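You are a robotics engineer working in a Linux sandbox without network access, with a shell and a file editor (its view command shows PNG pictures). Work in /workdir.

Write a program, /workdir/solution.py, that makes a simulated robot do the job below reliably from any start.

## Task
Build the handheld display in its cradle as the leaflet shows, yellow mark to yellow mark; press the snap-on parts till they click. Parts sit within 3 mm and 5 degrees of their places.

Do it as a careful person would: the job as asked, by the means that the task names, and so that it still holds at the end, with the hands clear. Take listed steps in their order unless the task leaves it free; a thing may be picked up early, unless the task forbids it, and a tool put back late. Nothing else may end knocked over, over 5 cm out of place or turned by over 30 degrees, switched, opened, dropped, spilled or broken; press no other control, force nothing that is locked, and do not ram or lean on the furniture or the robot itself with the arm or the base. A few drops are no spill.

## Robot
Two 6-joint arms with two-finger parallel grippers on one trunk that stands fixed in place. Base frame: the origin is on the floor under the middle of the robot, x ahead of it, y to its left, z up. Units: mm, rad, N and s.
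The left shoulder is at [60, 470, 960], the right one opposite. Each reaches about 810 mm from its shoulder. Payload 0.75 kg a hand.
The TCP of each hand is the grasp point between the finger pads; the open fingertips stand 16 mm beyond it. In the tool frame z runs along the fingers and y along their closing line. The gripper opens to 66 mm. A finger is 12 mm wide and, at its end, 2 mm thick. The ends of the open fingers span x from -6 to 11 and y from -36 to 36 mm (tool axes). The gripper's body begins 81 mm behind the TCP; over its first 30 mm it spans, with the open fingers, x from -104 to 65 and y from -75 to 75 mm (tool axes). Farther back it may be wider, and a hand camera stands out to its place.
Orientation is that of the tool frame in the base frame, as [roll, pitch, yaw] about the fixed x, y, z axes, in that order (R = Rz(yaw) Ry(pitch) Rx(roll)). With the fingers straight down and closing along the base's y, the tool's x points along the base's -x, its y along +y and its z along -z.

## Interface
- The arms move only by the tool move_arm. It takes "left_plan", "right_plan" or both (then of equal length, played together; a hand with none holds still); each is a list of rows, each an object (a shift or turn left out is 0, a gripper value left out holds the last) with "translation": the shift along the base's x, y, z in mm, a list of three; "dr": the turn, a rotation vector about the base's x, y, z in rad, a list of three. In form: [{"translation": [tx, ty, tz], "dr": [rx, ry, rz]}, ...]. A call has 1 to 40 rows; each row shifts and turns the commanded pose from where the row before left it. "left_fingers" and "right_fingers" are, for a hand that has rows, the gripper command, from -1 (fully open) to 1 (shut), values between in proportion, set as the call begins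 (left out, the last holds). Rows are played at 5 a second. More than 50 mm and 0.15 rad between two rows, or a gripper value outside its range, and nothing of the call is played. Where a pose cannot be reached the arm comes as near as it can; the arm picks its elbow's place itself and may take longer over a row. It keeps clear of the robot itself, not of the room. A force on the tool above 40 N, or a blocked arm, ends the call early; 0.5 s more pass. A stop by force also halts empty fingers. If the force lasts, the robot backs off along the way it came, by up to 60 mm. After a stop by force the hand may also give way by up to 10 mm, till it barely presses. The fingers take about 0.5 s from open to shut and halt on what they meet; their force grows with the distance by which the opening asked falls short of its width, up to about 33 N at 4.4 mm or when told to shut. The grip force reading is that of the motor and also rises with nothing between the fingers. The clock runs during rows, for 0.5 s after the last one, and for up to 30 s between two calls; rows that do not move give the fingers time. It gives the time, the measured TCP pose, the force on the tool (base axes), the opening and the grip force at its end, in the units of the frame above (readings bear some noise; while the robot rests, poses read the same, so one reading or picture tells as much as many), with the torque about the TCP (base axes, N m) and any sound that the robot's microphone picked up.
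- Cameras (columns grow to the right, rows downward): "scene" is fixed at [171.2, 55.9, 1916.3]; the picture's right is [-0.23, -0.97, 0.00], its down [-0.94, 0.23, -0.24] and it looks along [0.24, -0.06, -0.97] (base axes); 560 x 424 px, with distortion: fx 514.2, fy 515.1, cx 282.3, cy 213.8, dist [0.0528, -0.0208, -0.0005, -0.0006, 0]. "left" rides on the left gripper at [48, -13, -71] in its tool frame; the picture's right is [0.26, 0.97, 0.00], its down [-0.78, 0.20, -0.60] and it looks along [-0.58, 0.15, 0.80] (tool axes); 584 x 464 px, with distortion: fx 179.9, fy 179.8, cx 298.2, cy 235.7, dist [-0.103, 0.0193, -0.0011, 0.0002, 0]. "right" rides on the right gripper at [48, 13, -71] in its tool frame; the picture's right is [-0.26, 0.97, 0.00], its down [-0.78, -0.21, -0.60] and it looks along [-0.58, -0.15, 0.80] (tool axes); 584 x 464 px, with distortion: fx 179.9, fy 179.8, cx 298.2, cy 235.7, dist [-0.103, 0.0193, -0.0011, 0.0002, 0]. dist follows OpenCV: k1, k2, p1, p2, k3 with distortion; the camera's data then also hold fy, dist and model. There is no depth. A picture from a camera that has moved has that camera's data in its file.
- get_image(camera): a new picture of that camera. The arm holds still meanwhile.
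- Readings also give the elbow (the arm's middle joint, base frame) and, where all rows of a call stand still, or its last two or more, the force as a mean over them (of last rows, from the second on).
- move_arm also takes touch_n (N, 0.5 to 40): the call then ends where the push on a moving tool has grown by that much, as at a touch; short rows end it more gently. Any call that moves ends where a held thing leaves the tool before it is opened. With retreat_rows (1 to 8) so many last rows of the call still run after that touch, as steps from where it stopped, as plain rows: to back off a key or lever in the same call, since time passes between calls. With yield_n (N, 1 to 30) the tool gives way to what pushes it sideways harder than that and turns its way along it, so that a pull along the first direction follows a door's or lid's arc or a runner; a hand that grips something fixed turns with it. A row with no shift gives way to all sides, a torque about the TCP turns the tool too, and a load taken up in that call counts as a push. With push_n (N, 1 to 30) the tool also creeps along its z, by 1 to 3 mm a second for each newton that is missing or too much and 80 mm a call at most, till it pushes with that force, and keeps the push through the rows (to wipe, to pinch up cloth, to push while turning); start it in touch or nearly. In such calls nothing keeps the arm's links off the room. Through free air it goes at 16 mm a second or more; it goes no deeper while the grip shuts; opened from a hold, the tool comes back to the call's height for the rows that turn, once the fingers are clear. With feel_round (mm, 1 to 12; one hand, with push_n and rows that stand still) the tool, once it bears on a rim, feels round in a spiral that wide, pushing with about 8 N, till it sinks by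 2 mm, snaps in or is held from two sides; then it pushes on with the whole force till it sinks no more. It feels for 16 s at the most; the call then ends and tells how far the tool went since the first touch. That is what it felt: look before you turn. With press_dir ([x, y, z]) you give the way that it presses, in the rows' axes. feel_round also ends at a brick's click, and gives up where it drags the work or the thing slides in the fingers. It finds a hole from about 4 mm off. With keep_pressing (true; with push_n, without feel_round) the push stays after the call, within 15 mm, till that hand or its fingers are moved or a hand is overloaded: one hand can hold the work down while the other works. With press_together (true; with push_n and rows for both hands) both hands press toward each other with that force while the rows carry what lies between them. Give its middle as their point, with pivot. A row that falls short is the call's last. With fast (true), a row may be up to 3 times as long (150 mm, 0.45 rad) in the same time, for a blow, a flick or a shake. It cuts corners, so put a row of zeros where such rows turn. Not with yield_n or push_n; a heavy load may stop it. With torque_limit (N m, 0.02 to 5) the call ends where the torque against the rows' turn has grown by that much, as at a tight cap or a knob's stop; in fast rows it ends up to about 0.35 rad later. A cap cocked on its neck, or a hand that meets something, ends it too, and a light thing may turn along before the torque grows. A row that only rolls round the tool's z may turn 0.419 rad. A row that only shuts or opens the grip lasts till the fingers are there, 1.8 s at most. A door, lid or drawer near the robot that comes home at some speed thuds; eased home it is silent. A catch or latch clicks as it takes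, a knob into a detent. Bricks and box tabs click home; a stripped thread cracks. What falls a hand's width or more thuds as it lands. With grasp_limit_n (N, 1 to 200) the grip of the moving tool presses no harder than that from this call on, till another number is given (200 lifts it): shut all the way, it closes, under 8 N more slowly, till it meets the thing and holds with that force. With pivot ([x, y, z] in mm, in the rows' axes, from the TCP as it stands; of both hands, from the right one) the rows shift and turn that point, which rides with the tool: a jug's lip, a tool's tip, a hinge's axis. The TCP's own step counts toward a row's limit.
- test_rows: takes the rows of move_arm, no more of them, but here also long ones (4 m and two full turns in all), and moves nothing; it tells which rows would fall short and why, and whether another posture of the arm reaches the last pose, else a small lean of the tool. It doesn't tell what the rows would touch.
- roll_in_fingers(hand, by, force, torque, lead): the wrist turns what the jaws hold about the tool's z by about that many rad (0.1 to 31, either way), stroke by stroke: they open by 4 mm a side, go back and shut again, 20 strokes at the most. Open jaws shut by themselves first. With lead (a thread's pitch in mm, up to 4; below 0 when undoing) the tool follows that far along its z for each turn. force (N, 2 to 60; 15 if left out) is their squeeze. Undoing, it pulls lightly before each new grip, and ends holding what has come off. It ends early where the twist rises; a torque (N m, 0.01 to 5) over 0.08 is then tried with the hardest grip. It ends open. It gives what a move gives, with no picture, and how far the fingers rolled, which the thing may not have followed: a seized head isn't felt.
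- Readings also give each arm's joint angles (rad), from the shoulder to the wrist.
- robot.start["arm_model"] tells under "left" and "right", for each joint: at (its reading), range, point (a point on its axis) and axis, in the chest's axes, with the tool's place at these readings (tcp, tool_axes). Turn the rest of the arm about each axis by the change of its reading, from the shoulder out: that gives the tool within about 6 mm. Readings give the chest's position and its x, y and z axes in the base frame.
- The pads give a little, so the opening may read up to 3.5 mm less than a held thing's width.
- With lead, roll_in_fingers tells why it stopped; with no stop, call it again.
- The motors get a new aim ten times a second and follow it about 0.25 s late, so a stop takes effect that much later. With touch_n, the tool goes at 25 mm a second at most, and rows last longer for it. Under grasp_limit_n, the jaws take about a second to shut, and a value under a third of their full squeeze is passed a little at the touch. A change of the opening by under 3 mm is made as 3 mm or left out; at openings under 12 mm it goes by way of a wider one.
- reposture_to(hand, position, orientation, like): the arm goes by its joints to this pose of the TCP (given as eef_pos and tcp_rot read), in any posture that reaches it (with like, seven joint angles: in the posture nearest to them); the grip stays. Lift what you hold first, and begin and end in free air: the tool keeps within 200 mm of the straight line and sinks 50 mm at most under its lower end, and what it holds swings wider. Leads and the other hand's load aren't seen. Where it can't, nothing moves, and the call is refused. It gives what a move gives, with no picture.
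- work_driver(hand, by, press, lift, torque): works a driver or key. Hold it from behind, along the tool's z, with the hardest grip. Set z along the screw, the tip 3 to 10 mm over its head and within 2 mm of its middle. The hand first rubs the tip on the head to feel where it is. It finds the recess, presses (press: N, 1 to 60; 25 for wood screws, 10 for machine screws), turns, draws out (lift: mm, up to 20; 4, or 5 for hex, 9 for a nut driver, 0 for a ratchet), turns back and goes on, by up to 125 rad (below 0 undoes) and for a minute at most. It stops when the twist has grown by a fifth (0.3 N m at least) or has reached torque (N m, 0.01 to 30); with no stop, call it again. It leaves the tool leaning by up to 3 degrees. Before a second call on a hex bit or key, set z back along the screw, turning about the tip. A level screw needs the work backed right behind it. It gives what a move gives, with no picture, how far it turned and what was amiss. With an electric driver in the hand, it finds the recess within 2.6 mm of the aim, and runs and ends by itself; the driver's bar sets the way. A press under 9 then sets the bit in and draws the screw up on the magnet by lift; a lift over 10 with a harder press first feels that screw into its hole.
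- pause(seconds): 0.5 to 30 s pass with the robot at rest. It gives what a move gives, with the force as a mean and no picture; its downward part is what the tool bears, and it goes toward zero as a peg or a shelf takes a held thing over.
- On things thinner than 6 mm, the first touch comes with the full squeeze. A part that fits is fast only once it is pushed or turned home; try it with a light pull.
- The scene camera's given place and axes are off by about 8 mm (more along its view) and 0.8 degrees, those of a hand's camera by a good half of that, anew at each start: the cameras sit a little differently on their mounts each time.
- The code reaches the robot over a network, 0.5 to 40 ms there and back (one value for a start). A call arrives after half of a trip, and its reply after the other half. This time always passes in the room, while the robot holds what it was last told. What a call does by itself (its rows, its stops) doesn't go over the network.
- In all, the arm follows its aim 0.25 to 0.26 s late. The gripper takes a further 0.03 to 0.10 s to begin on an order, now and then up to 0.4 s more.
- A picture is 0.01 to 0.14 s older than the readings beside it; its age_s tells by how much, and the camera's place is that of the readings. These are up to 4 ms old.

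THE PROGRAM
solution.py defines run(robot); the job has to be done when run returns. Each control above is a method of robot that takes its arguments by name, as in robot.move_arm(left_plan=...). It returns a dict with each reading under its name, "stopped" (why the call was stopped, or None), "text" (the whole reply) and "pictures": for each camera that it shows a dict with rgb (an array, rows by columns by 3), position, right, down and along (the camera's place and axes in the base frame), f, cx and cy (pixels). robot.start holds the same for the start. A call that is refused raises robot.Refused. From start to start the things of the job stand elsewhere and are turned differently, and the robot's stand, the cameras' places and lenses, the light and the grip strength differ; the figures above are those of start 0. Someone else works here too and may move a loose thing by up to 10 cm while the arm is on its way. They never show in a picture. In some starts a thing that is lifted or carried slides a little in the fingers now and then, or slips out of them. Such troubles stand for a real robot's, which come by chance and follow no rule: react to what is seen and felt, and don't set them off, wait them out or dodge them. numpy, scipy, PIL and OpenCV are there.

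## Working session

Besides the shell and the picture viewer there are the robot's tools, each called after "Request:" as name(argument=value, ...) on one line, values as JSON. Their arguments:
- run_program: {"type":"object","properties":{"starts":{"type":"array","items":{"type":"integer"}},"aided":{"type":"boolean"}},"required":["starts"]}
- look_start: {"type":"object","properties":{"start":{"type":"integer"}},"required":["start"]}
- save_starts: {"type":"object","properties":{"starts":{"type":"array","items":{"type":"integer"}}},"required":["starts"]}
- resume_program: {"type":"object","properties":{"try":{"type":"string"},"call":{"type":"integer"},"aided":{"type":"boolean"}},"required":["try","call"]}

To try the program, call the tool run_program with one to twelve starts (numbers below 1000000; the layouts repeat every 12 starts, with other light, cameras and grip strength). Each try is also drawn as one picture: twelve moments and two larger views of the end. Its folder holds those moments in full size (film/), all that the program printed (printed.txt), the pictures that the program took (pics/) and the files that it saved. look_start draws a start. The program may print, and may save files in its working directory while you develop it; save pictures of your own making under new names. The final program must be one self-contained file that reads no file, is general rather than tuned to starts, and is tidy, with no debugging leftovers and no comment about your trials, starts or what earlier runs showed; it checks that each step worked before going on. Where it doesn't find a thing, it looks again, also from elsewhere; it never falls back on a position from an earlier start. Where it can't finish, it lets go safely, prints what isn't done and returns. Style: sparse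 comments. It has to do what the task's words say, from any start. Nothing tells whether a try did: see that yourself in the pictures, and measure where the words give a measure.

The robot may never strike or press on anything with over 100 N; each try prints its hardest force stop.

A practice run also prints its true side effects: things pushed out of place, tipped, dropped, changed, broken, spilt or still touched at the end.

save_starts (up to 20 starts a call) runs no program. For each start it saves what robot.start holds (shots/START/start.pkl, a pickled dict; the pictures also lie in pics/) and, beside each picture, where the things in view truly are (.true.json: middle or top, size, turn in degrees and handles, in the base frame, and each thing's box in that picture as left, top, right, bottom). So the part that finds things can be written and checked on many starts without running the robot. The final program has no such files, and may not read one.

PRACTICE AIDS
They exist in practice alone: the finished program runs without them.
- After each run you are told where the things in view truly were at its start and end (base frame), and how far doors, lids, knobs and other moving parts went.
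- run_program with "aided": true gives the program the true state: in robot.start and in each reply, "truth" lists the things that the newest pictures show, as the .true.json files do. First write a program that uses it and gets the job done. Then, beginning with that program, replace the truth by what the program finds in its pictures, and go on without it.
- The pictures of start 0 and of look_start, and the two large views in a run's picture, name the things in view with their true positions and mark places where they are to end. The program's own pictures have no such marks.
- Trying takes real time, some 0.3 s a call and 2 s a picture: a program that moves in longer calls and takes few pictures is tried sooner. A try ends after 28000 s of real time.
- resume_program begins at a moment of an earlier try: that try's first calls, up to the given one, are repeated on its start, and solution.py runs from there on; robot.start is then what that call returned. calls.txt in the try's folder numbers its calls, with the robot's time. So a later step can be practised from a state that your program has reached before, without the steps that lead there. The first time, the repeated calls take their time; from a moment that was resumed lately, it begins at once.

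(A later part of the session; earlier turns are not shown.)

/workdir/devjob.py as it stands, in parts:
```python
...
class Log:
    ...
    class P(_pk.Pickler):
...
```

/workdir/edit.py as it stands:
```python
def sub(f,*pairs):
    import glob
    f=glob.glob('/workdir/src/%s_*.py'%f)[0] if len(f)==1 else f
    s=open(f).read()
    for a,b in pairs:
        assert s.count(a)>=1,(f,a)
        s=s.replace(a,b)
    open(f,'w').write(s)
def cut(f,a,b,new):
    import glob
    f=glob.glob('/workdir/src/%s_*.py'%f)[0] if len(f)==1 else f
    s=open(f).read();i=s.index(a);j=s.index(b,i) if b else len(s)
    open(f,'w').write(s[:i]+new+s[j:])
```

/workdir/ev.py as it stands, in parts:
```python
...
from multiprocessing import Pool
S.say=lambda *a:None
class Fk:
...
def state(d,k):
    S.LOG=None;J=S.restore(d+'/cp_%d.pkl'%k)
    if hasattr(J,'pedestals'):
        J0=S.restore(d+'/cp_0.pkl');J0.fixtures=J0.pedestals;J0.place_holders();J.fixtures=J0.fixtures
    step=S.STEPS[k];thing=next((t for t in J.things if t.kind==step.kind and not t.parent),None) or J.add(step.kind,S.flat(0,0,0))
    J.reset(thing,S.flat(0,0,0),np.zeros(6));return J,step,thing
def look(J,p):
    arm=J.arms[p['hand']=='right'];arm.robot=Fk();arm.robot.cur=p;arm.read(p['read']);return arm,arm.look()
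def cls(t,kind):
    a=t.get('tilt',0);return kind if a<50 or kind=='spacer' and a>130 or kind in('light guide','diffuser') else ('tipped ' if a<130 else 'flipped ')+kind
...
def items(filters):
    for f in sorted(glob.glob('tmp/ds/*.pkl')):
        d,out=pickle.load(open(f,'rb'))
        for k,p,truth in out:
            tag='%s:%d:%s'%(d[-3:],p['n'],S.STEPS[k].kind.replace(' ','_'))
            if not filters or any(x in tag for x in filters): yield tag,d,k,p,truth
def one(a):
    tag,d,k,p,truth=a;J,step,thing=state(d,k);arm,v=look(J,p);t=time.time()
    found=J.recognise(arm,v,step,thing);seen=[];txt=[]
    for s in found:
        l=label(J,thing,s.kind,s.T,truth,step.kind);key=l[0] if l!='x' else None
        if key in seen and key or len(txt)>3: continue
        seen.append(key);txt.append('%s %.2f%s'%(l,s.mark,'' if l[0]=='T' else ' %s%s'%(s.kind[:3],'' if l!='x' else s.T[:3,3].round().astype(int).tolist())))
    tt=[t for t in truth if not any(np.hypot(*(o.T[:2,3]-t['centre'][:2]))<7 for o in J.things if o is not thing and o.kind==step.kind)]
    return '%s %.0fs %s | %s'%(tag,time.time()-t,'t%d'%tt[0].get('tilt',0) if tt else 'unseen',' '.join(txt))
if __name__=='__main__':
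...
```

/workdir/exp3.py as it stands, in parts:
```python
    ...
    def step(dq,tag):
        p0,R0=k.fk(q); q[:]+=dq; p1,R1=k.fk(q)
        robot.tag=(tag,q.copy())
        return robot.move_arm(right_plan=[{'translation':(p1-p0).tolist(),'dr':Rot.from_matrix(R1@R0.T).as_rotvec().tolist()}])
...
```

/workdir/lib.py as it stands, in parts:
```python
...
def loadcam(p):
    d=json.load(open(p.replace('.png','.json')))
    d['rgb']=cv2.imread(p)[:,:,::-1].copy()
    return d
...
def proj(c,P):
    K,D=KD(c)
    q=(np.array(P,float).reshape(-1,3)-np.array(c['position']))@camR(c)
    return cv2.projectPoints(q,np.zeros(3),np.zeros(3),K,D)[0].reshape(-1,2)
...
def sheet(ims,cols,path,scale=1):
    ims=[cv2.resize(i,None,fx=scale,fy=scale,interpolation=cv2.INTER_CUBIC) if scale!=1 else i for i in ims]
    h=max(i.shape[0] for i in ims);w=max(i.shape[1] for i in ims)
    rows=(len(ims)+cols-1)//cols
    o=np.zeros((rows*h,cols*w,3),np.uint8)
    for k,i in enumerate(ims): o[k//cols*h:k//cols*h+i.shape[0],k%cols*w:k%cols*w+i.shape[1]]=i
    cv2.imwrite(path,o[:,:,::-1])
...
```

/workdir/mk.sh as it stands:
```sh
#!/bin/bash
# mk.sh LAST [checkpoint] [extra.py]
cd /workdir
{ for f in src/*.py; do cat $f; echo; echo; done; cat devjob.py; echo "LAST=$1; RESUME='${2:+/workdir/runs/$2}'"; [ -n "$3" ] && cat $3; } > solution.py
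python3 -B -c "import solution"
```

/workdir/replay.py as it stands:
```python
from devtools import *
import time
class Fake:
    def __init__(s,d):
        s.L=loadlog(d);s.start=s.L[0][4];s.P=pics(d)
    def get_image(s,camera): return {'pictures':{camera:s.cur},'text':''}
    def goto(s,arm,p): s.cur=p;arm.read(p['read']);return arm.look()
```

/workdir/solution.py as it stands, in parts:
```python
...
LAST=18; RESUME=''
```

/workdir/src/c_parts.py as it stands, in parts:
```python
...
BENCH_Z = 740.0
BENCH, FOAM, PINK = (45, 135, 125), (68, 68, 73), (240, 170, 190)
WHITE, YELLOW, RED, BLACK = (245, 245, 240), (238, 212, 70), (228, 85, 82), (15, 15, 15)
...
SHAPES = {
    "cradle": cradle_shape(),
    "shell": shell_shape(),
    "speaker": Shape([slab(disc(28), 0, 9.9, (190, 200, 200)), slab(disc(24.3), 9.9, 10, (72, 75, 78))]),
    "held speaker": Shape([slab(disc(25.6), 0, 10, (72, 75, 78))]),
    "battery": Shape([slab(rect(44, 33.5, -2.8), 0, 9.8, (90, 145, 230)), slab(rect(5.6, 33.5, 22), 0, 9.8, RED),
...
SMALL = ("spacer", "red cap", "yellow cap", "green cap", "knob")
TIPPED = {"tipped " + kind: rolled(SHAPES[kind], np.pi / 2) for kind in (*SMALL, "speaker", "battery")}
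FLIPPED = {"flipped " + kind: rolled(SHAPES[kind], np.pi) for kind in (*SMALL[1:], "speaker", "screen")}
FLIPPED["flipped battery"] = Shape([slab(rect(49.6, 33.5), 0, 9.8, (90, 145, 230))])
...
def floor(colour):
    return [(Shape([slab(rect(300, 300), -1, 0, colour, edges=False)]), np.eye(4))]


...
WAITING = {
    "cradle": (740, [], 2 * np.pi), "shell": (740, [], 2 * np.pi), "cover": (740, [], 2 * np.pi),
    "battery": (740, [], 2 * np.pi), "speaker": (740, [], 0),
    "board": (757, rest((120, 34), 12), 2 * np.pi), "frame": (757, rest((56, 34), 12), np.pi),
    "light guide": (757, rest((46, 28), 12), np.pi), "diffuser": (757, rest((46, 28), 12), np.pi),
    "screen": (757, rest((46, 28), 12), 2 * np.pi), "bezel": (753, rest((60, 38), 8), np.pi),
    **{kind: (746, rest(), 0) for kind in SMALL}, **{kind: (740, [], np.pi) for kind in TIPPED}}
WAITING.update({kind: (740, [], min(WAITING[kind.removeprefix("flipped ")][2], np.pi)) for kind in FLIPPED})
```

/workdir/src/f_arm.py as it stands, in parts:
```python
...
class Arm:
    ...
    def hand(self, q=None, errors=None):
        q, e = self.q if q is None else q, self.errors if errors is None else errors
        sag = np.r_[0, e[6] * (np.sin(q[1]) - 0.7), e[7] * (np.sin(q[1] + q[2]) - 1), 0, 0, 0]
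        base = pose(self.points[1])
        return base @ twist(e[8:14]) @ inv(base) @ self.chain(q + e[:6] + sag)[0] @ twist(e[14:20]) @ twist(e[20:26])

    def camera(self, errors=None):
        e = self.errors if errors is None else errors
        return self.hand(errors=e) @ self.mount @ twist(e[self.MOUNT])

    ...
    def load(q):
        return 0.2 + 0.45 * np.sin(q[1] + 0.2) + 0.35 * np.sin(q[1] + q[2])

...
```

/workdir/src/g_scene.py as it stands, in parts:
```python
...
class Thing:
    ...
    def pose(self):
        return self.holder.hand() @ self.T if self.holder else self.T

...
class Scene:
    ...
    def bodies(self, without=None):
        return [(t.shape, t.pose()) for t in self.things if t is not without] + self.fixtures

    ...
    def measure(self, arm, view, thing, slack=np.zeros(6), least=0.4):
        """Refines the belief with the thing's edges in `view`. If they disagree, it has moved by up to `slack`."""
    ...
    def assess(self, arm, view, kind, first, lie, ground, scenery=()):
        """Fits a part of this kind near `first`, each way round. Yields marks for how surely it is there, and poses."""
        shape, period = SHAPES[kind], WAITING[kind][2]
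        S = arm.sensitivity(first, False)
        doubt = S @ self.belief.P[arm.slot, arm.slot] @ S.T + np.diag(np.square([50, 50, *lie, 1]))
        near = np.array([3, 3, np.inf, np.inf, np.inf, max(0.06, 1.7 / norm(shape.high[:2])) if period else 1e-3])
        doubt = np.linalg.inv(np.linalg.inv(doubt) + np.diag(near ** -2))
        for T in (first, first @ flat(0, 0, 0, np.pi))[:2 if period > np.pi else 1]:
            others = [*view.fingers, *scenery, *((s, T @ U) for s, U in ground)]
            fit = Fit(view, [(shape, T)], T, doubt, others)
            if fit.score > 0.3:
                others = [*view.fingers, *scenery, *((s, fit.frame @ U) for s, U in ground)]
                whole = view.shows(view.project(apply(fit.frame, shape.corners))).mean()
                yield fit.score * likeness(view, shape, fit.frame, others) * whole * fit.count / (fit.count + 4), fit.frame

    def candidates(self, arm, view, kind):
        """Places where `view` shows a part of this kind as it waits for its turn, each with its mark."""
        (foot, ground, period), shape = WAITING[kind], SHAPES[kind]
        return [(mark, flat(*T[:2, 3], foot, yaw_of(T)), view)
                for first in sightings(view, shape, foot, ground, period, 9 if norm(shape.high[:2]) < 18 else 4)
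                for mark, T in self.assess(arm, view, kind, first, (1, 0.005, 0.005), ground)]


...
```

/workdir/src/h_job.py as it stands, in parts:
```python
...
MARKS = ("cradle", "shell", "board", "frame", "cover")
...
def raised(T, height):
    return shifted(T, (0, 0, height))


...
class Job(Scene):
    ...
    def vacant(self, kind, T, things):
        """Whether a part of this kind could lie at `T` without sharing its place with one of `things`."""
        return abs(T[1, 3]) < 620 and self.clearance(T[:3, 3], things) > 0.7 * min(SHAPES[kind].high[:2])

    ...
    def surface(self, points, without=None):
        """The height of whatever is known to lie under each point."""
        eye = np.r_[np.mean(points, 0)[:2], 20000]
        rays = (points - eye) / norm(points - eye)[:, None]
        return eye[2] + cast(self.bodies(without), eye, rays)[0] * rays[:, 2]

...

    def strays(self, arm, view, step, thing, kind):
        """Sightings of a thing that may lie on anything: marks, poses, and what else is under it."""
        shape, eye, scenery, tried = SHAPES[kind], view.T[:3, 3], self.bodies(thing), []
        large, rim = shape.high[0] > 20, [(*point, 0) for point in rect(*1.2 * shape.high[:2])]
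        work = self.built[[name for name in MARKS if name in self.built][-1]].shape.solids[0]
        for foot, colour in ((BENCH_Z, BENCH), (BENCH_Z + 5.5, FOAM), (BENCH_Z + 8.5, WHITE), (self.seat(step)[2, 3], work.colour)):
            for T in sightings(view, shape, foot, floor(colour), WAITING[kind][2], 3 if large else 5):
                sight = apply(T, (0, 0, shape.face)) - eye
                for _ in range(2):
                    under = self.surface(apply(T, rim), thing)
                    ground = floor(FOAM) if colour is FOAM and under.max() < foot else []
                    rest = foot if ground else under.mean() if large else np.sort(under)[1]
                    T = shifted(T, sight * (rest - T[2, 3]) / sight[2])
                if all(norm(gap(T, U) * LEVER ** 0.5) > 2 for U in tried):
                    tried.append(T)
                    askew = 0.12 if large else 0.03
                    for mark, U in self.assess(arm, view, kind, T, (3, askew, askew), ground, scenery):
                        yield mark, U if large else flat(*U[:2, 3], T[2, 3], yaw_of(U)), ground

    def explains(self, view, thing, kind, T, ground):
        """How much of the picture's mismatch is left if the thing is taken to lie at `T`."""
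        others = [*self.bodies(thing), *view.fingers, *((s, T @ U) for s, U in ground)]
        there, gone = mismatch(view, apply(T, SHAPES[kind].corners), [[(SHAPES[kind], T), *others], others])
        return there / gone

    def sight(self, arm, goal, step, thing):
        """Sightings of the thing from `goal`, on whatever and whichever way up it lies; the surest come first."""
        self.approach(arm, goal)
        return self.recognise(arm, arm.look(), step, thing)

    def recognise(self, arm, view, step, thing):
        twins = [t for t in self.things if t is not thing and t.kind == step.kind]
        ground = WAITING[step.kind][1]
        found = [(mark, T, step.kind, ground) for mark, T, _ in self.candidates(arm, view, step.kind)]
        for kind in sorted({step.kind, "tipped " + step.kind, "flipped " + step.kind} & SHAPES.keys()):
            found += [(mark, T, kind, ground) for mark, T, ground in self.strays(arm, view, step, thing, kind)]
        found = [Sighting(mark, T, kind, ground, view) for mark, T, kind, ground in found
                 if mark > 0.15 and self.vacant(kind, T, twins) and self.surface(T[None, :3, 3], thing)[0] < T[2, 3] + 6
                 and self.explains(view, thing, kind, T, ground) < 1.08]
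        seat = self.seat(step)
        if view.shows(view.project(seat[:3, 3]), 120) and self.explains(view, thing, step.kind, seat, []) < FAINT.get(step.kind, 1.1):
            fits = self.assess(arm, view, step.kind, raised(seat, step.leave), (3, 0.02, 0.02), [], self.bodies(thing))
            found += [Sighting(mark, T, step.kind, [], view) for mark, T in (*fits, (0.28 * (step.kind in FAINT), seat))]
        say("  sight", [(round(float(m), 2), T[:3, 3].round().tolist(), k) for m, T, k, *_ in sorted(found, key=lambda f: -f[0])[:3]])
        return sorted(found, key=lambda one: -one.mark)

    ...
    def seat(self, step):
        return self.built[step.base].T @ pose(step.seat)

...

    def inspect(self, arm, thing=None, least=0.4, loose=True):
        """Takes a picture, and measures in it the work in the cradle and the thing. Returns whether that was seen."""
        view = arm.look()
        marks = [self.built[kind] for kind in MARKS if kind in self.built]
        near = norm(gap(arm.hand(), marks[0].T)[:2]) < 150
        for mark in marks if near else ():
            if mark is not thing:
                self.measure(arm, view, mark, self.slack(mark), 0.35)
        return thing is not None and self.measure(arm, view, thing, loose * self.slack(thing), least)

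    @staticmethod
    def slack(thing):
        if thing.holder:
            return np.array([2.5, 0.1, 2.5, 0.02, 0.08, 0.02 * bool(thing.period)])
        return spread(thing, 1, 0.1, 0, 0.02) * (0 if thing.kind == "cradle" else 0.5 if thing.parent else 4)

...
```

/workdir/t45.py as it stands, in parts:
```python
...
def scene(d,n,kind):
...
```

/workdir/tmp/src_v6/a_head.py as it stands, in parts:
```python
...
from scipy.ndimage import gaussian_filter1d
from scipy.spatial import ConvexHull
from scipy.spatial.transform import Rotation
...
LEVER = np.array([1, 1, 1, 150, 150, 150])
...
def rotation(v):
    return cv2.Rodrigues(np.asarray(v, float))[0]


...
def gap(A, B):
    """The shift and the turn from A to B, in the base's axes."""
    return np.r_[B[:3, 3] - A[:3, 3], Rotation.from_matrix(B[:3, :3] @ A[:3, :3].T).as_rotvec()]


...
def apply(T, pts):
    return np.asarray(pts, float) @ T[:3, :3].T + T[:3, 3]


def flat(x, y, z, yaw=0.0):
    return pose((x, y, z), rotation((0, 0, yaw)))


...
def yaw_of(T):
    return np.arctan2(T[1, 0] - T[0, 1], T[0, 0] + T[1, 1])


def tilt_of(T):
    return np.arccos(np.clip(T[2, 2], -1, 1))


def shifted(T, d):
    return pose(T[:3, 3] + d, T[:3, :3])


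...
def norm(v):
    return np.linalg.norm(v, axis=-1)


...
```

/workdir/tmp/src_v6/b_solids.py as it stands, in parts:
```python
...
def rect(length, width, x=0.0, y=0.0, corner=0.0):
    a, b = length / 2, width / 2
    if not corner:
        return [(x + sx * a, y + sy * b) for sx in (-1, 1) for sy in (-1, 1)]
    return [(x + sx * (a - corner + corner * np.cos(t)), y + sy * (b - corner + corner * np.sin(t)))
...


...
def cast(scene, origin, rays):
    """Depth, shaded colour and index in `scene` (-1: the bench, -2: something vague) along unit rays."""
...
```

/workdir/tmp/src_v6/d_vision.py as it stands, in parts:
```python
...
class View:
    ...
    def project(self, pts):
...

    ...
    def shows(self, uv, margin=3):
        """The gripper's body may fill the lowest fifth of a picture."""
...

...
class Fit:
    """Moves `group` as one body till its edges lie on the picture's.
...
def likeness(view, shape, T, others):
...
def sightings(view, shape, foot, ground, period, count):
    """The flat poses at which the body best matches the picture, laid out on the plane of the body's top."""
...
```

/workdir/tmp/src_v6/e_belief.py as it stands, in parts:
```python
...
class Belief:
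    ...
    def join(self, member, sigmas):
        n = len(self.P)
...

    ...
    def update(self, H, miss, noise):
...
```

View /workdir/start0/pics/000_scene.png

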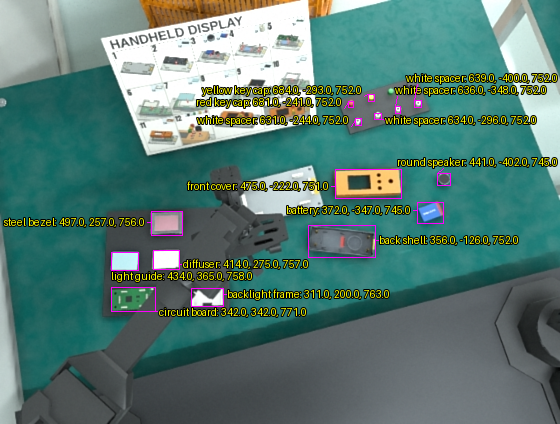

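```bash
cd /workdir; cat exp18.py; cat pz.py; cat ov.py | head -40; ls shots | tr '\n' ' '
```

```text
SWEEP=3
def quiet(arm,rows,**k):
    try: arm.play(rows,**k)
    except Lost: pass
def trial(job,step,thing,lean,push,sq,ends=0,up=1.0):
    tag=(step.kind,lean,push,sq,ends,up);arm=job.arms[0]
    try:
        view=job.inspect(arm,thing)
        if not view: job.find(step,thing)
        held=step._replace(grip=(1,0))
        ways=[(h,arm) for arm in job.arms for h in (ends*np.pi/2,np.pi+ends*np.pi/2) if job.ease(arm,thing.T@grip_pose(held,h,lean*DEG),54,thing)]
        if not ways: say('RESULT unreachable',tag);return
        h,arm=ways[0];grip=grip_pose(held,h,lean*DEG)
        job.make_way(arm);job.travel(arm,raised(thing.T@grip,30));arm.set_opening(66 if ends else 50);job.inspect(arm,thing)
        arm.move(raised(thing.T@grip,12),pace=8)
        job.lower(arm,TIP,apply(thing.T@grip,TIP)-(0,0,5),6)
        if push: arm.bear(push)
        say('pressed',tag,apply(arm.hand(),TIP)[2].round(2),(inv(thing.T)@arm.hand())[2,1].round(3)*40,arm.force)
        quiet(arm,[{}]*8,grasp_limit_n=sq,**{arm.side+'_fingers':1.0},**(dict(push_n=push,press_dir=[0,0,-1]) if push else {}))
        say('closed',arm.opening,arm.reply[arm.side+'_grip_force'],arm.force,truth(step.kind))
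        quiet(arm,[{}]*3)
        say('closed',arm.opening,arm.reply[arm.side+'_grip_force'],arm.force,truth(step.kind))
        for k in range(3):
            quiet(arm,[{'translation':[0,0,up]}]*int(14/up))
            say('   up',apply(arm.hand(),TIP)[2].round(2),arm.opening,arm.reply[arm.side+'_grip_force'],arm.force)
        arm.look();say('RESULT',tag,arm.opening,truth(step.kind))
        arm.lose_control()
        if arm.opening>35:
            job.lower(arm,TIP,apply(arm.hand(),TIP)*(1,1,0)+(0,0,741));arm.set_opening(66)
    except Trouble as e: say('RESULT',tag,'trouble',e,truth(step.kind))
    arm.lose_control();arm.set_opening(66);job.rise(arm,810)
def main(job,first):
    for k,spot,variants in ((10,(370,-10,740),[(0,6,8),(0,3,8),(0,0,8),(0,3,12),(20,3,8),(20,0,12),(0,3,8,0,7),(0,3,8,1),(0,3,20),(20,3,20)]),
                            (11,(370,60,740),[(20,0,6),(20,3,6),(0,0,6),(0,3,6),(0,3,12)])):
        step=STEPS[k];thing=[t for t in job.things if t.kind==step.kind][0]
        arm,lean,skew,a,b=job.plan(step,thing)
        job.take(arm,step,thing,a,lean,skew);thing.home=None
        job.free_spot=lambda t:np.array(spot,float)
        job.put_down(arm,step,thing)
        for v in variants: trial(job,step,thing,*v)
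# pz.py name half RUN:n ... : crops round the true place of a named thing (uses the aided truth boxes)
import sys
from lib import *
import glob
name,half=sys.argv[1],int(sys.argv[2]);ims=[];C={}
for x in sys.argv[3:]:
    r,n=x.split(':')[:2];nm=(x.split(':')+[name])[2];d=glob.glob('runs/*'+r)[-1]
    if d not in C: C[d]=[e for e in loadlog(d) if e[1]=='get_image']
    e=[e for e in C[d] if e[0]>=int(n)][0];p=list(e[4]['pictures'].values())[0];rgb=np.asarray(p['rgb'])
    t=[t for t in e[4]['truth'] if nm in t['name']]
    if not ims: print(t[:1])
    if t:
        t=min(t,key=lambda t:np.hypot(*(np.array(t['centre'][:2])-p['position'][:2])))
        q=np.array([p['right'],p['down'],p['along']])@(np.array(t['centre'])-p['position']);xy=q[:2]/q[2];r2=xy@xy
        u,v=xy*(1-.103*r2+.0193*r2*r2)*180+(p['cx'],p['cy'])
    else: u,v=298,200
    M=np.array([[300/half/2,0,150-u*150/half],[0,150/half,150-v*150/half]],float)
    im=cv2.warpAffine(rgb,M,(300,300),flags=cv2.INTER_CUBIC)
    cv2.putText(im,'%s:%d'%(r[-3:],e[0]),(5,20),0,.6,(255,255,0),2);ims.append(im)
sheet(ims,5,'tmp/a.png')
# ov.py rundir n1 n2 ... : overlays of fits
import sys
from replay import *
def fits(d):
    F=[]
    with open(d+'/fits.pkl','rb') as f:
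        while True:
            try: F.append(pickle.load(f))
            except Exception: break
    return F
if __name__=='__main__':
    d=glob.glob('runs/'+sys.argv[1]+'*')[0];F=fits(d);P={p['n']:p for p in pics(d)}
    a=sys.argv[2:];s=2;box=(110,80,470,350);dots=True;cols=2
    if a[0]=='z': s=4;box=(210,180,390,320);a=a[1:]
    if a[0]=='m': s=3;box=(180,150,420,330);a=a[1:]
    if a[0]=='f': s=1.3;box=(0,0,584,400);a=a[1:]
    if a[0]=='n': dots=False;a=a[1:]
    ims=[]
    for n in map(int,a):
        im=cv2.resize((255*(P[n]['rgb'][box[1]:box[3],box[0]:box[2]]/255.)**.85).astype(np.uint8),None,fx=s,fy=s,interpolation=cv2.INTER_CUBIC)
        for e in F:
            if e[0]==n and dots:
                for u,g in zip(e[4],e[5]): cv2.circle(im,tuple((((u-box[:2]+.5)*s-.5)*8).astype(int).tolist()),6,(0,255,0) if g>.5 else (255,0,255),-1,cv2.LINE_AA,3)
        cv2.putText(im,str(n),(5,20),0,.7,(255,255,0),2);ims.append(im)
    sheet(ims,2,'tmp/a.png')
0 1 10 11 12 13 14 15 16 17 18 19 2 20 21 22 23 24 25 26 27 28 29 3 30 31 4 5 6 7 8 9 
```

```bash
cd /workdir && cat > t53.py <<'E'
from lib import *
ims=[]
for s in range(12):
    p=glob.glob('shots/%d/pics/*scene.png'%s)[0];c=loadcam(p)
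    xs,ys=np.meshgrid(np.arange(900,100,-2.5),np.arange(800,-800,-4.),indexing='ij')
    uv=proj(c,np.c_[xs.ravel(),ys.ravel(),np.full(xs.size,740)]).reshape(*xs.shape,2).astype(np.float32)
    im=cv2.remap(c['rgb'],uv,None,cv2.INTER_LINEAR)
    for x in (200,300): cv2.line(im,(0,int((900-x)/2.5)),(20,int((900-x)/2.5)),(255,0,0))
    g=im.astype(int);teal=(g[...,1]-g[...,0]>25)
    rows=np.flatnonzero(teal[:,100:300].mean(1)>.25);print(s,900-2.5*rows.max())
    ims.append(im)
sheet(ims,4,'tmp/a.png')
E
python3 t53.py
```

```text
0 182.5
1 177.5
2 215.0
3 170.0
4 165.0
5 165.0
6 162.5
7 235.0
8 267.5
9 227.5
10 230.0
11 180.0
```

View /workdir/tmp/a.png

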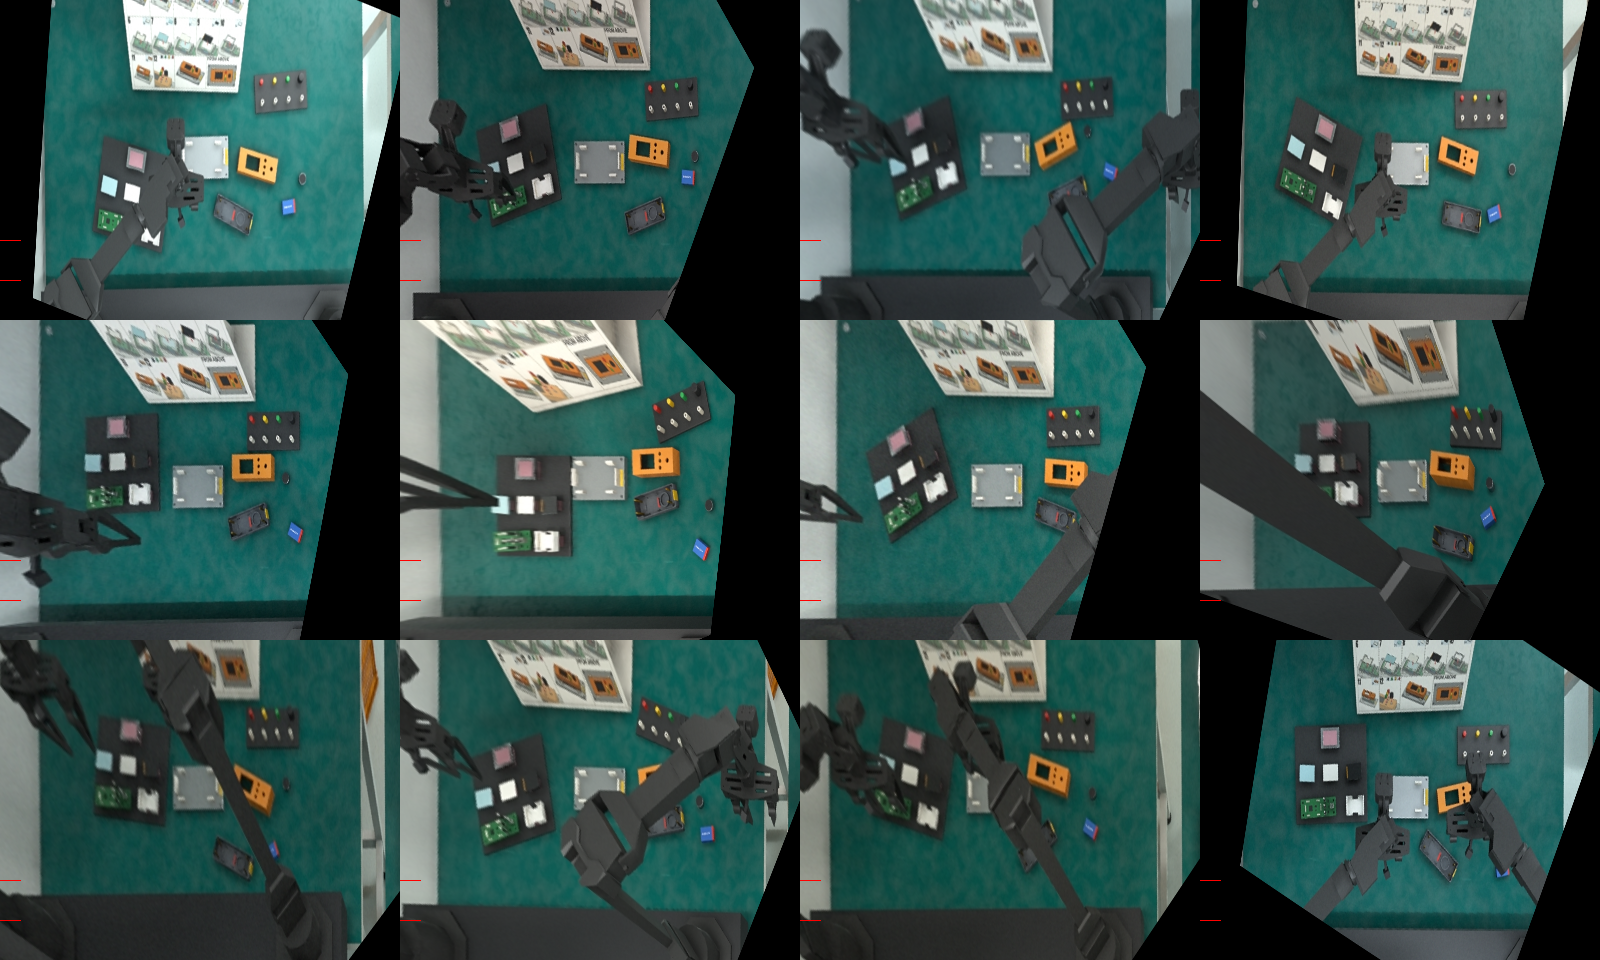

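```bash
cd /workdir && cp -r src tmp/src_v7 && cat edit.py && python3 - <<'E'
from edit import *
sub('a',("from scipy.spatial import ConvexHull","from scipy.optimize import linprog\nfrom scipy.spatial import ConvexHull"))
sub('c',('''for kind in (*SMALL, "speaker", "battery")}''','''for kind in (*SMALL, "speaker")}'''),
 ('''(*SMALL[1:], "speaker", "screen")}''','''(*SMALL[1:], "speaker", "screen", "board")}'''),
 ('''WAITING.update({kind: (740, [], min(WAITING[kind.removeprefix("flipped ")][2], np.pi)) for kind in FLIPPED})''',
  '''WAITING.update({kind: (740, [], WAITING[kind.removeprefix("flipped ")][2]) for kind in FLIPPED})'''))
cut('h','    def strays(','    def explains(','''    def at_rest(self, thing, shape, T):
        """How a body comes to lie at the place and heading of `T`. Small ones are taken to lie level."""
        T = flat(*T[:2, 3], 0, yaw_of(T))
        if shape.high[0] < 20:
            rim = [(*point, 0) for point in rect(*1.2 * shape.high[:2])]
            return raised(T, np.sort(self.surface(apply(T, rim), thing))[1])
        pts = np.stack(np.meshgrid(*np.linspace(0.3 - shape.high[:2], shape.high[:2] - 0.3, 21).T, 0), -1).reshape(-1, 3)
        rays = (pts + (0, 0, 20000)) / norm(pts + (0, 0, 20000))[:, None]
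        underside = cast([(shape, np.eye(4))], np.array([0, 0, -20000]), rays)[0] * rays[:, 2] - 20000
        plane = np.c_[np.ones(len(pts)), pts[:, :2]]
        z, a, b = linprog([1, 0, 0], -plane, underside - self.surface(apply(T, pts), thing), bounds=(None, None)).x
        return T @ pose((0, 0, z), rotation(np.clip((b, -a, 0), -0.5, 0.5)))

    def strays(self, arm, view, step, thing, kind):
        """Sightings of a thing that may lie on anything: marks and poses."""
        shape, period, scenery, tried = SHAPES[kind], WAITING[kind][2], self.bodies(thing), []
        work = self.built[[name for name in MARKS if name in self.built][-1]].shape.solids[0]
        large = shape.high[0] > 20
        for foot, colour in ((BENCH_Z, BENCH), (BENCH_Z + 9, FOAM), (BENCH_Z + 8.5, WHITE), (self.seat(step)[2, 3], work.colour)):
            for seen in sightings(view, shape, foot, floor(colour), period, 3 if large else 5):
                top = apply(seen, (0, 0, shape.face))
                sight = top - view.T[:3, 3]
                for T in (seen, seen @ flat(0, 0, 0, np.pi))[:1 + (period > np.pi)]:
                    for _ in range(2):
                        T = self.at_rest(thing, shape, T)
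                        now = apply(T, (0, 0, shape.face))
                        T = shifted(T, top + sight * (now[2] - top[2]) / sight[2] - now)
                    if all(norm(gap(T, U) * LEVER ** 0.5) > 2 for U in tried):
                        tried.append(T)
                        askew = 0.1 if large else 0.03
                        for mark, U in self.assess(arm, view, kind, T, (2.5, askew, askew), [], scenery):
                            yield mark, U if large else flat(*U[:2, 3], T[2, 3], yaw_of(U))

''')
sub('h',('''[(mark, T, kind, ground) for mark, T, ground in self.strays(arm, view, step, thing, kind)]''','''[(mark, T, kind, []) for mark, T in self.strays(arm, view, step, thing, kind)]'''),
('''        return self.recognise(arm, arm.look(), step, thing)

    def recognise(self, arm, view, step, thing):
''','''        return self.recognise(arm, arm.look(), step, thing)

    def recognise(self, arm, view, step, thing):
        self.align(arm, view)
'''),
('''    def inspect(self, arm, thing=None, least=0.4, loose=True):
        """Takes a picture, and measures in it the work in the cradle and the thing. Returns whether that was seen."""
        view = arm.look()
        marks = [self.built[kind] for kind in MARKS if kind in self.built]
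        near = norm(gap(arm.hand(), marks[0].T)[:2]) < 150
        for mark in marks if near else ():
            if mark is not thing:
                self.measure(arm, view, mark, self.slack(mark), 0.35)
        return thing is not None and self.measure(arm, view, thing, loose * self.slack(thing), least)
''','''    def align(self, arm, view, without=None):
        """Measures the work in the cradle, if that is near."""
        marks = [self.built[kind] for kind in MARKS if kind in self.built]
        for mark in marks if norm(gap(arm.hand(), marks[0].T)[:2]) < 150 else ():
            if mark is not without:
                self.measure(arm, view, mark, self.slack(mark), 0.35)
        view.T = arm.camera()

    def inspect(self, arm, thing, least=0.4, loose=True):
        """Takes a picture, and measures the thing in it. Returns whether it was seen."""
        view = arm.look()
        self.align(arm, view, thing)
        return self.measure(arm, view, thing, loose * self.slack(thing), least)
'''))
sub('g',('''"""Fits a part of this kind near `first`, each way round. Yields marks for how surely it is there, and poses."""''','''"""Fits a part of this kind near `first`. If it fits, yields a mark for how surely it is there, and its pose."""'''),
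('''        for T in (first, first @ flat(0, 0, 0, np.pi))[:2 if period > np.pi else 1]:
            others = [*view.fingers, *scenery, *((s, T @ U) for s, U in ground)]
            fit = Fit(view, [(shape, T)], T, doubt, others)
            if fit.score > 0.3:
                others = [*view.fingers, *scenery, *((s, fit.frame @ U) for s, U in ground)]
                whole = view.shows(view.project(apply(fit.frame, shape.corners))).mean()
                yield fit.score * likeness(view, shape, fit.frame, others) * whole * fit.count / (fit.count + 4), fit.frame
''','''        fit = Fit(view, [(shape, first)], first, doubt, [*view.fingers, *scenery, *((s, first @ U) for s, U in ground)])
        if fit.score > 0.3:
            others = [*view.fingers, *scenery, *((s, fit.frame @ U) for s, U in ground)]
            whole = view.shows(view.project(apply(fit.frame, shape.corners))).mean()
            yield fit.score * likeness(view, shape, fit.frame, others) * whole * fit.count / (fit.count + 4), fit.frame
'''),
('''                for first in sightings(view, shape, foot, ground, period, 9 if norm(shape.high[:2]) < 18 else 4)
''','''                for seen in sightings(view, shape, foot, ground, period, 9 if norm(shape.high[:2]) < 18 else 4)
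                for first in (seen, seen @ flat(0, 0, 0, np.pi))[:1 + (period > np.pi)]
'''))
E
cat > ev2.py <<'E'
# dumps all candidates with features -> tmp/feat/*.pkl
from ev import *
EXTRA={('144','diffuser'):(357,10,0),('145','diffuser'):(399,78,0),('149','knob'):(401,-9.5,180)}
REC=[]
_as=S.Scene.assess;_lk=S.likeness;_F=S.Fit.__init__;LAST={}
def lk(*a): LAST['lk']=_lk(*a);return LAST['lk']
def fi(s,*a,**k): _F(s,*a,**k);LAST['fit']=s
S.likeness=lk;S.Fit.__init__=fi
def as_(self,arm,view,kind,first,lie,ground,scenery=()):
    for m,T in _as(self,arm,view,kind,first,lie,ground,scenery):
        f=LAST['fit'];REC.append(dict(kind=kind,T=T,first=first,mark=m,score=f.score,count=f.count,like=LAST['lk'],ground=bool(ground)));yield m,T
S.Scene.assess=as_
def lab(J,thing,kind,T,truth,base,run):
    sh=S.SHAPES[kind];c=S.apply(T,(sh.low+sh.high)/2)
    if (run,base) in EXTRA: x,y,t=EXTRA[run,base];truth=[dict(centre=[x,y,740+sh.high[2]/2],tilt=t)]
    for t in truth:
        r=10 if np.hypot(t['centre'][0]-500,t['centre'][1])<150 else 17
        if np.hypot(*(c[:2]-t['centre'][:2]))<r and not any(np.hypot(*(o.T[:2,3]-t['centre'][:2]))<r+3*(not o.parent)-3*bool(o.parent) for o in J.things if o is not thing and o.kind==base):
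            return ('T' if cls(t,base)==kind else 'c'),c[2]-t['centre'][2],t.get('tilt',0)
    return 'x',0,0
def two(a):
    tag,d,k,p,truth=a;J,step,thing=state(d,k);arm,v=look(J,p);REC.clear();t=time.time()
    J.recognise(arm,v,step,thing);twins=[t for t in J.things if t is not thing and t.kind==step.kind];out=[]
    for r in REC:
        T=r['T']
        if r['mark']>0.08 and J.vacant(r['kind'],T,twins) and J.surface(T[None,:3,3],thing)[0]<T[2,3]+6:
            r['label']=lab(J,thing,r['kind'],T,truth,step.kind,tag[:3]);out.append(r)
    sc=[*J.bodies(thing),*v.fingers];v.blurred={}
    pickle.dump((tag,out,v,sc),open('tmp/feat/%s.pkl'%tag.replace(':','_'),'wb'))
    return '%s %.0fs '%(tag,time.time()-t)+' '.join('%s%.2f'%(l,max([r['mark'] for r in out if r['label'][0]==l],default=0)) for l in 'Tcx')
if __name__=='__main__':
    os.makedirs('tmp/feat',exist_ok=True)
    with Pool(2) as P:
        for r in P.imap(two,items(sys.argv[1:])): print(r,flush=True)
E
./mk.sh 18; time python3 ev2.py bezel board 153:9 149:7 | paste - - -
```

```text
def sub(f,*pairs):
    import glob
    f=glob.glob('/workdir/src/%s_*.py'%f)[0] if len(f)==1 else f
    s=open(f).read()
    for a,b in pairs:
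        assert s.count(a)>=1,(f,a)
        s=s.replace(a,b)
    open(f,'w').write(s)
def cut(f,a,b,new):
    import glob
    f=glob.glob('/workdir/src/%s_*.py'%f)[0] if len(f)==1 else f
    s=open(f).read();i=s.index(a);j=s.index(b,i) if b else len(s)
    open(f,'w').write(s[:i]+new+s[j:])
149:711:light_guide 4s T0.00 c0.00 x0.28		multiprocessing.pool.RemoteTraceback: 
"""
Traceback (most recent call last):
  File "/workdir/ev2.py", line 23, in two
    J.recognise(arm,v,step,thing);twins=[t for t in J.things if t is not thing and t.kind==step.kind];out=[]
    ~~~~~~~~~~~^^^^^^^^^^^^^^^^^^
  File "/workdir/solution.py", line 1327, in recognise
    self.align(arm, view)
    ~~~~~~~~~~^^^^^^^^^^^
  File "/workdir/solution.py", line 1506, in align
    self.measure(arm, view, mark, self.slack(mark), 0.35)
    ~~~~~~~~~~~~^^^^^^^^^^^^^^^^^^^^^^^^^^^^^^^^^^^^^^^^^
  File "/workdir/solution.py", line 1957, in _m
    if f.count>=5: _pk.dump((LOG.n-1,arm.side,thing.kind,ok,f.edges.uv+f.edges.normal*0,f.agree,view.T,f.frame,arm.hand(),arm.opening,[(t.kind,t.pose()) for t in self.things]),_V);_V.flush()
                             ^^^^^
AttributeError: 'NoneType' object has no attribute 'n'
"""

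The above exception was the direct cause of the following exception:

Traceback (most recent call last):
  File "/workdir/ev2.py", line 34, in <module>
    for r in P.imap(two,items(sys.argv[1:])): print(r,flush=True)
             ~~~~~~^^^^^^^^^^^^^^^^^^^^^^^^^
AttributeError: 'NoneType' object has no attribute 'n'

real	0m4.889s
user	0m7.937s
sys	0m0.256s
```

```bash
cd /workdir && sed -i 's/^S.say=lambda \*a:None/S.say=lambda *a:None;S.Scene.measure=S._measure/' ev.py && time python3 ev2.py bezel board 153:9 149:7 | paste - - -
```

```text
149:711:light_guide 3s T0.00 c0.00 x0.28	149:716:light_guide 4s T0.00 c0.00 x0.39	149:721:light_guide 5s T0.42 c0.00 x0.20
149:725:light_guide 4s T0.41 c0.00 x0.11	149:729:light_guide 3s T0.56 c0.00 x0.12	149:752:light_guide 3s T0.45 c0.00 x0.16
149:756:light_guide 3s T0.46 c0.00 x0.15	149:1220:bezel 4s T0.47 c0.00 x0.16	149:1224:bezel 3s T0.24 c0.00 x0.18
149:1229:bezel 5s T0.00 c0.00 x0.15	149:1235:bezel 5s T0.31 c0.00 x0.22	149:1239:bezel 4s T0.29 c0.00 x0.00
149:1245:bezel 7s T0.00 c0.00 x0.16	151:459:board 23s T0.00 c0.00 x0.38	151:462:board 22s T0.00 c0.00 x0.37
151:468:board 20s T0.00 c0.24 x0.31	151:473:board 21s T0.13 c0.00 x0.43	151:498:board 21s T0.38 c0.00 x0.00
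151:502:board 19s T0.00 c0.00 x0.37	151:508:board 15s T0.00 c0.00 x0.24	152:534:board 13s T0.00 c0.00 x0.00
152:539:board 14s T0.24 c0.00 x0.00	152:544:board 14s T0.00 c0.00 x0.09	152:549:board 14s T0.00 c0.00 x0.00
152:554:board 13s T0.00 c0.00 x0.00	152:559:board 11s T0.00 c0.00 x0.00	152:563:board 12s T0.00 c0.00 x0.00
153:984:light_guide 2s T0.00 c0.00 x0.25	153:989:light_guide 3s T0.00 c0.00 x0.26	153:994:light_guide 2s T0.69 c0.00 x0.30
153:998:light_guide 2s T0.69 c0.00 x0.22	153:1223:bezel 3s T0.19 c0.00 x0.11	153:1227:bezel 2s T0.11 c0.00 x0.11
153:1233:bezel 3s T0.34 c0.00 x0.16	153:1238:bezel 3s T0.00 c0.00 x0.15	153:1243:bezel 2s T0.00 c0.00 x0.10
153:1248:bezel 3s T0.40 c0.00 x0.00	153:1253:bezel 3s T0.00 c0.00 x0.00	155:911:bezel 3s T0.61 c0.00 x0.26
155:916:bezel 2s T0.66 c0.00 x0.18		
real	2m41.786s
user	4m55.590s
sys	0m1.478s
```

```bash
cd /workdir && cat > fv.py <<'E'
# fv.py tag... : picture, model render with best candidate
from ev import *
def render(v,sc,box,s=1):
    u,w=np.meshgrid(np.arange(box[0],box[2],1/s),np.arange(box[1],box[3],1/s));uv=np.stack([u,w],-1).reshape(-1,2)
    return np.clip(S.cast(sc,v.T[:3,3],v.rays(uv))[1].reshape(*u.shape,3),0,255).astype(np.uint8)
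ims=[];box=(110,30,470,330)
for a in sys.argv[1:]:
    tag,out,v,sc=pickle.load(open(glob.glob('tmp/feat/%s_*'%a.replace(':','_'))[0],'rb'))
    im=v.rgb.astype(np.uint8)[box[1]:box[3],box[0]:box[2]].copy();cv2.putText(im,tag,(5,20),0,.6,(255,255,0),2)
    b=sorted(out,key=lambda r:(r['label'][0]!='T',-r['mark']))[:1]
    im2=render(v,[(S.SHAPES[r['kind']],r['T']) for r in b]+sc,box)
    for r in b:
        cv2.putText(im2,'%s %s s%.2f l%.2f t%.0f'%(r['label'][0],r['kind'][:4],r['score'],r['like'],S.tilt_of(r['T'])/S.DEG),(5,20),0,.6,(255,255,0),2)
    ims+=[im,im2]
sheet(ims,4,'tmp/a.png')
E
python3 fv.py 149:1224 149:1229 153:1227 153:1238 151:459 151:473 152:534 152:539
```

```text
(no output)
```

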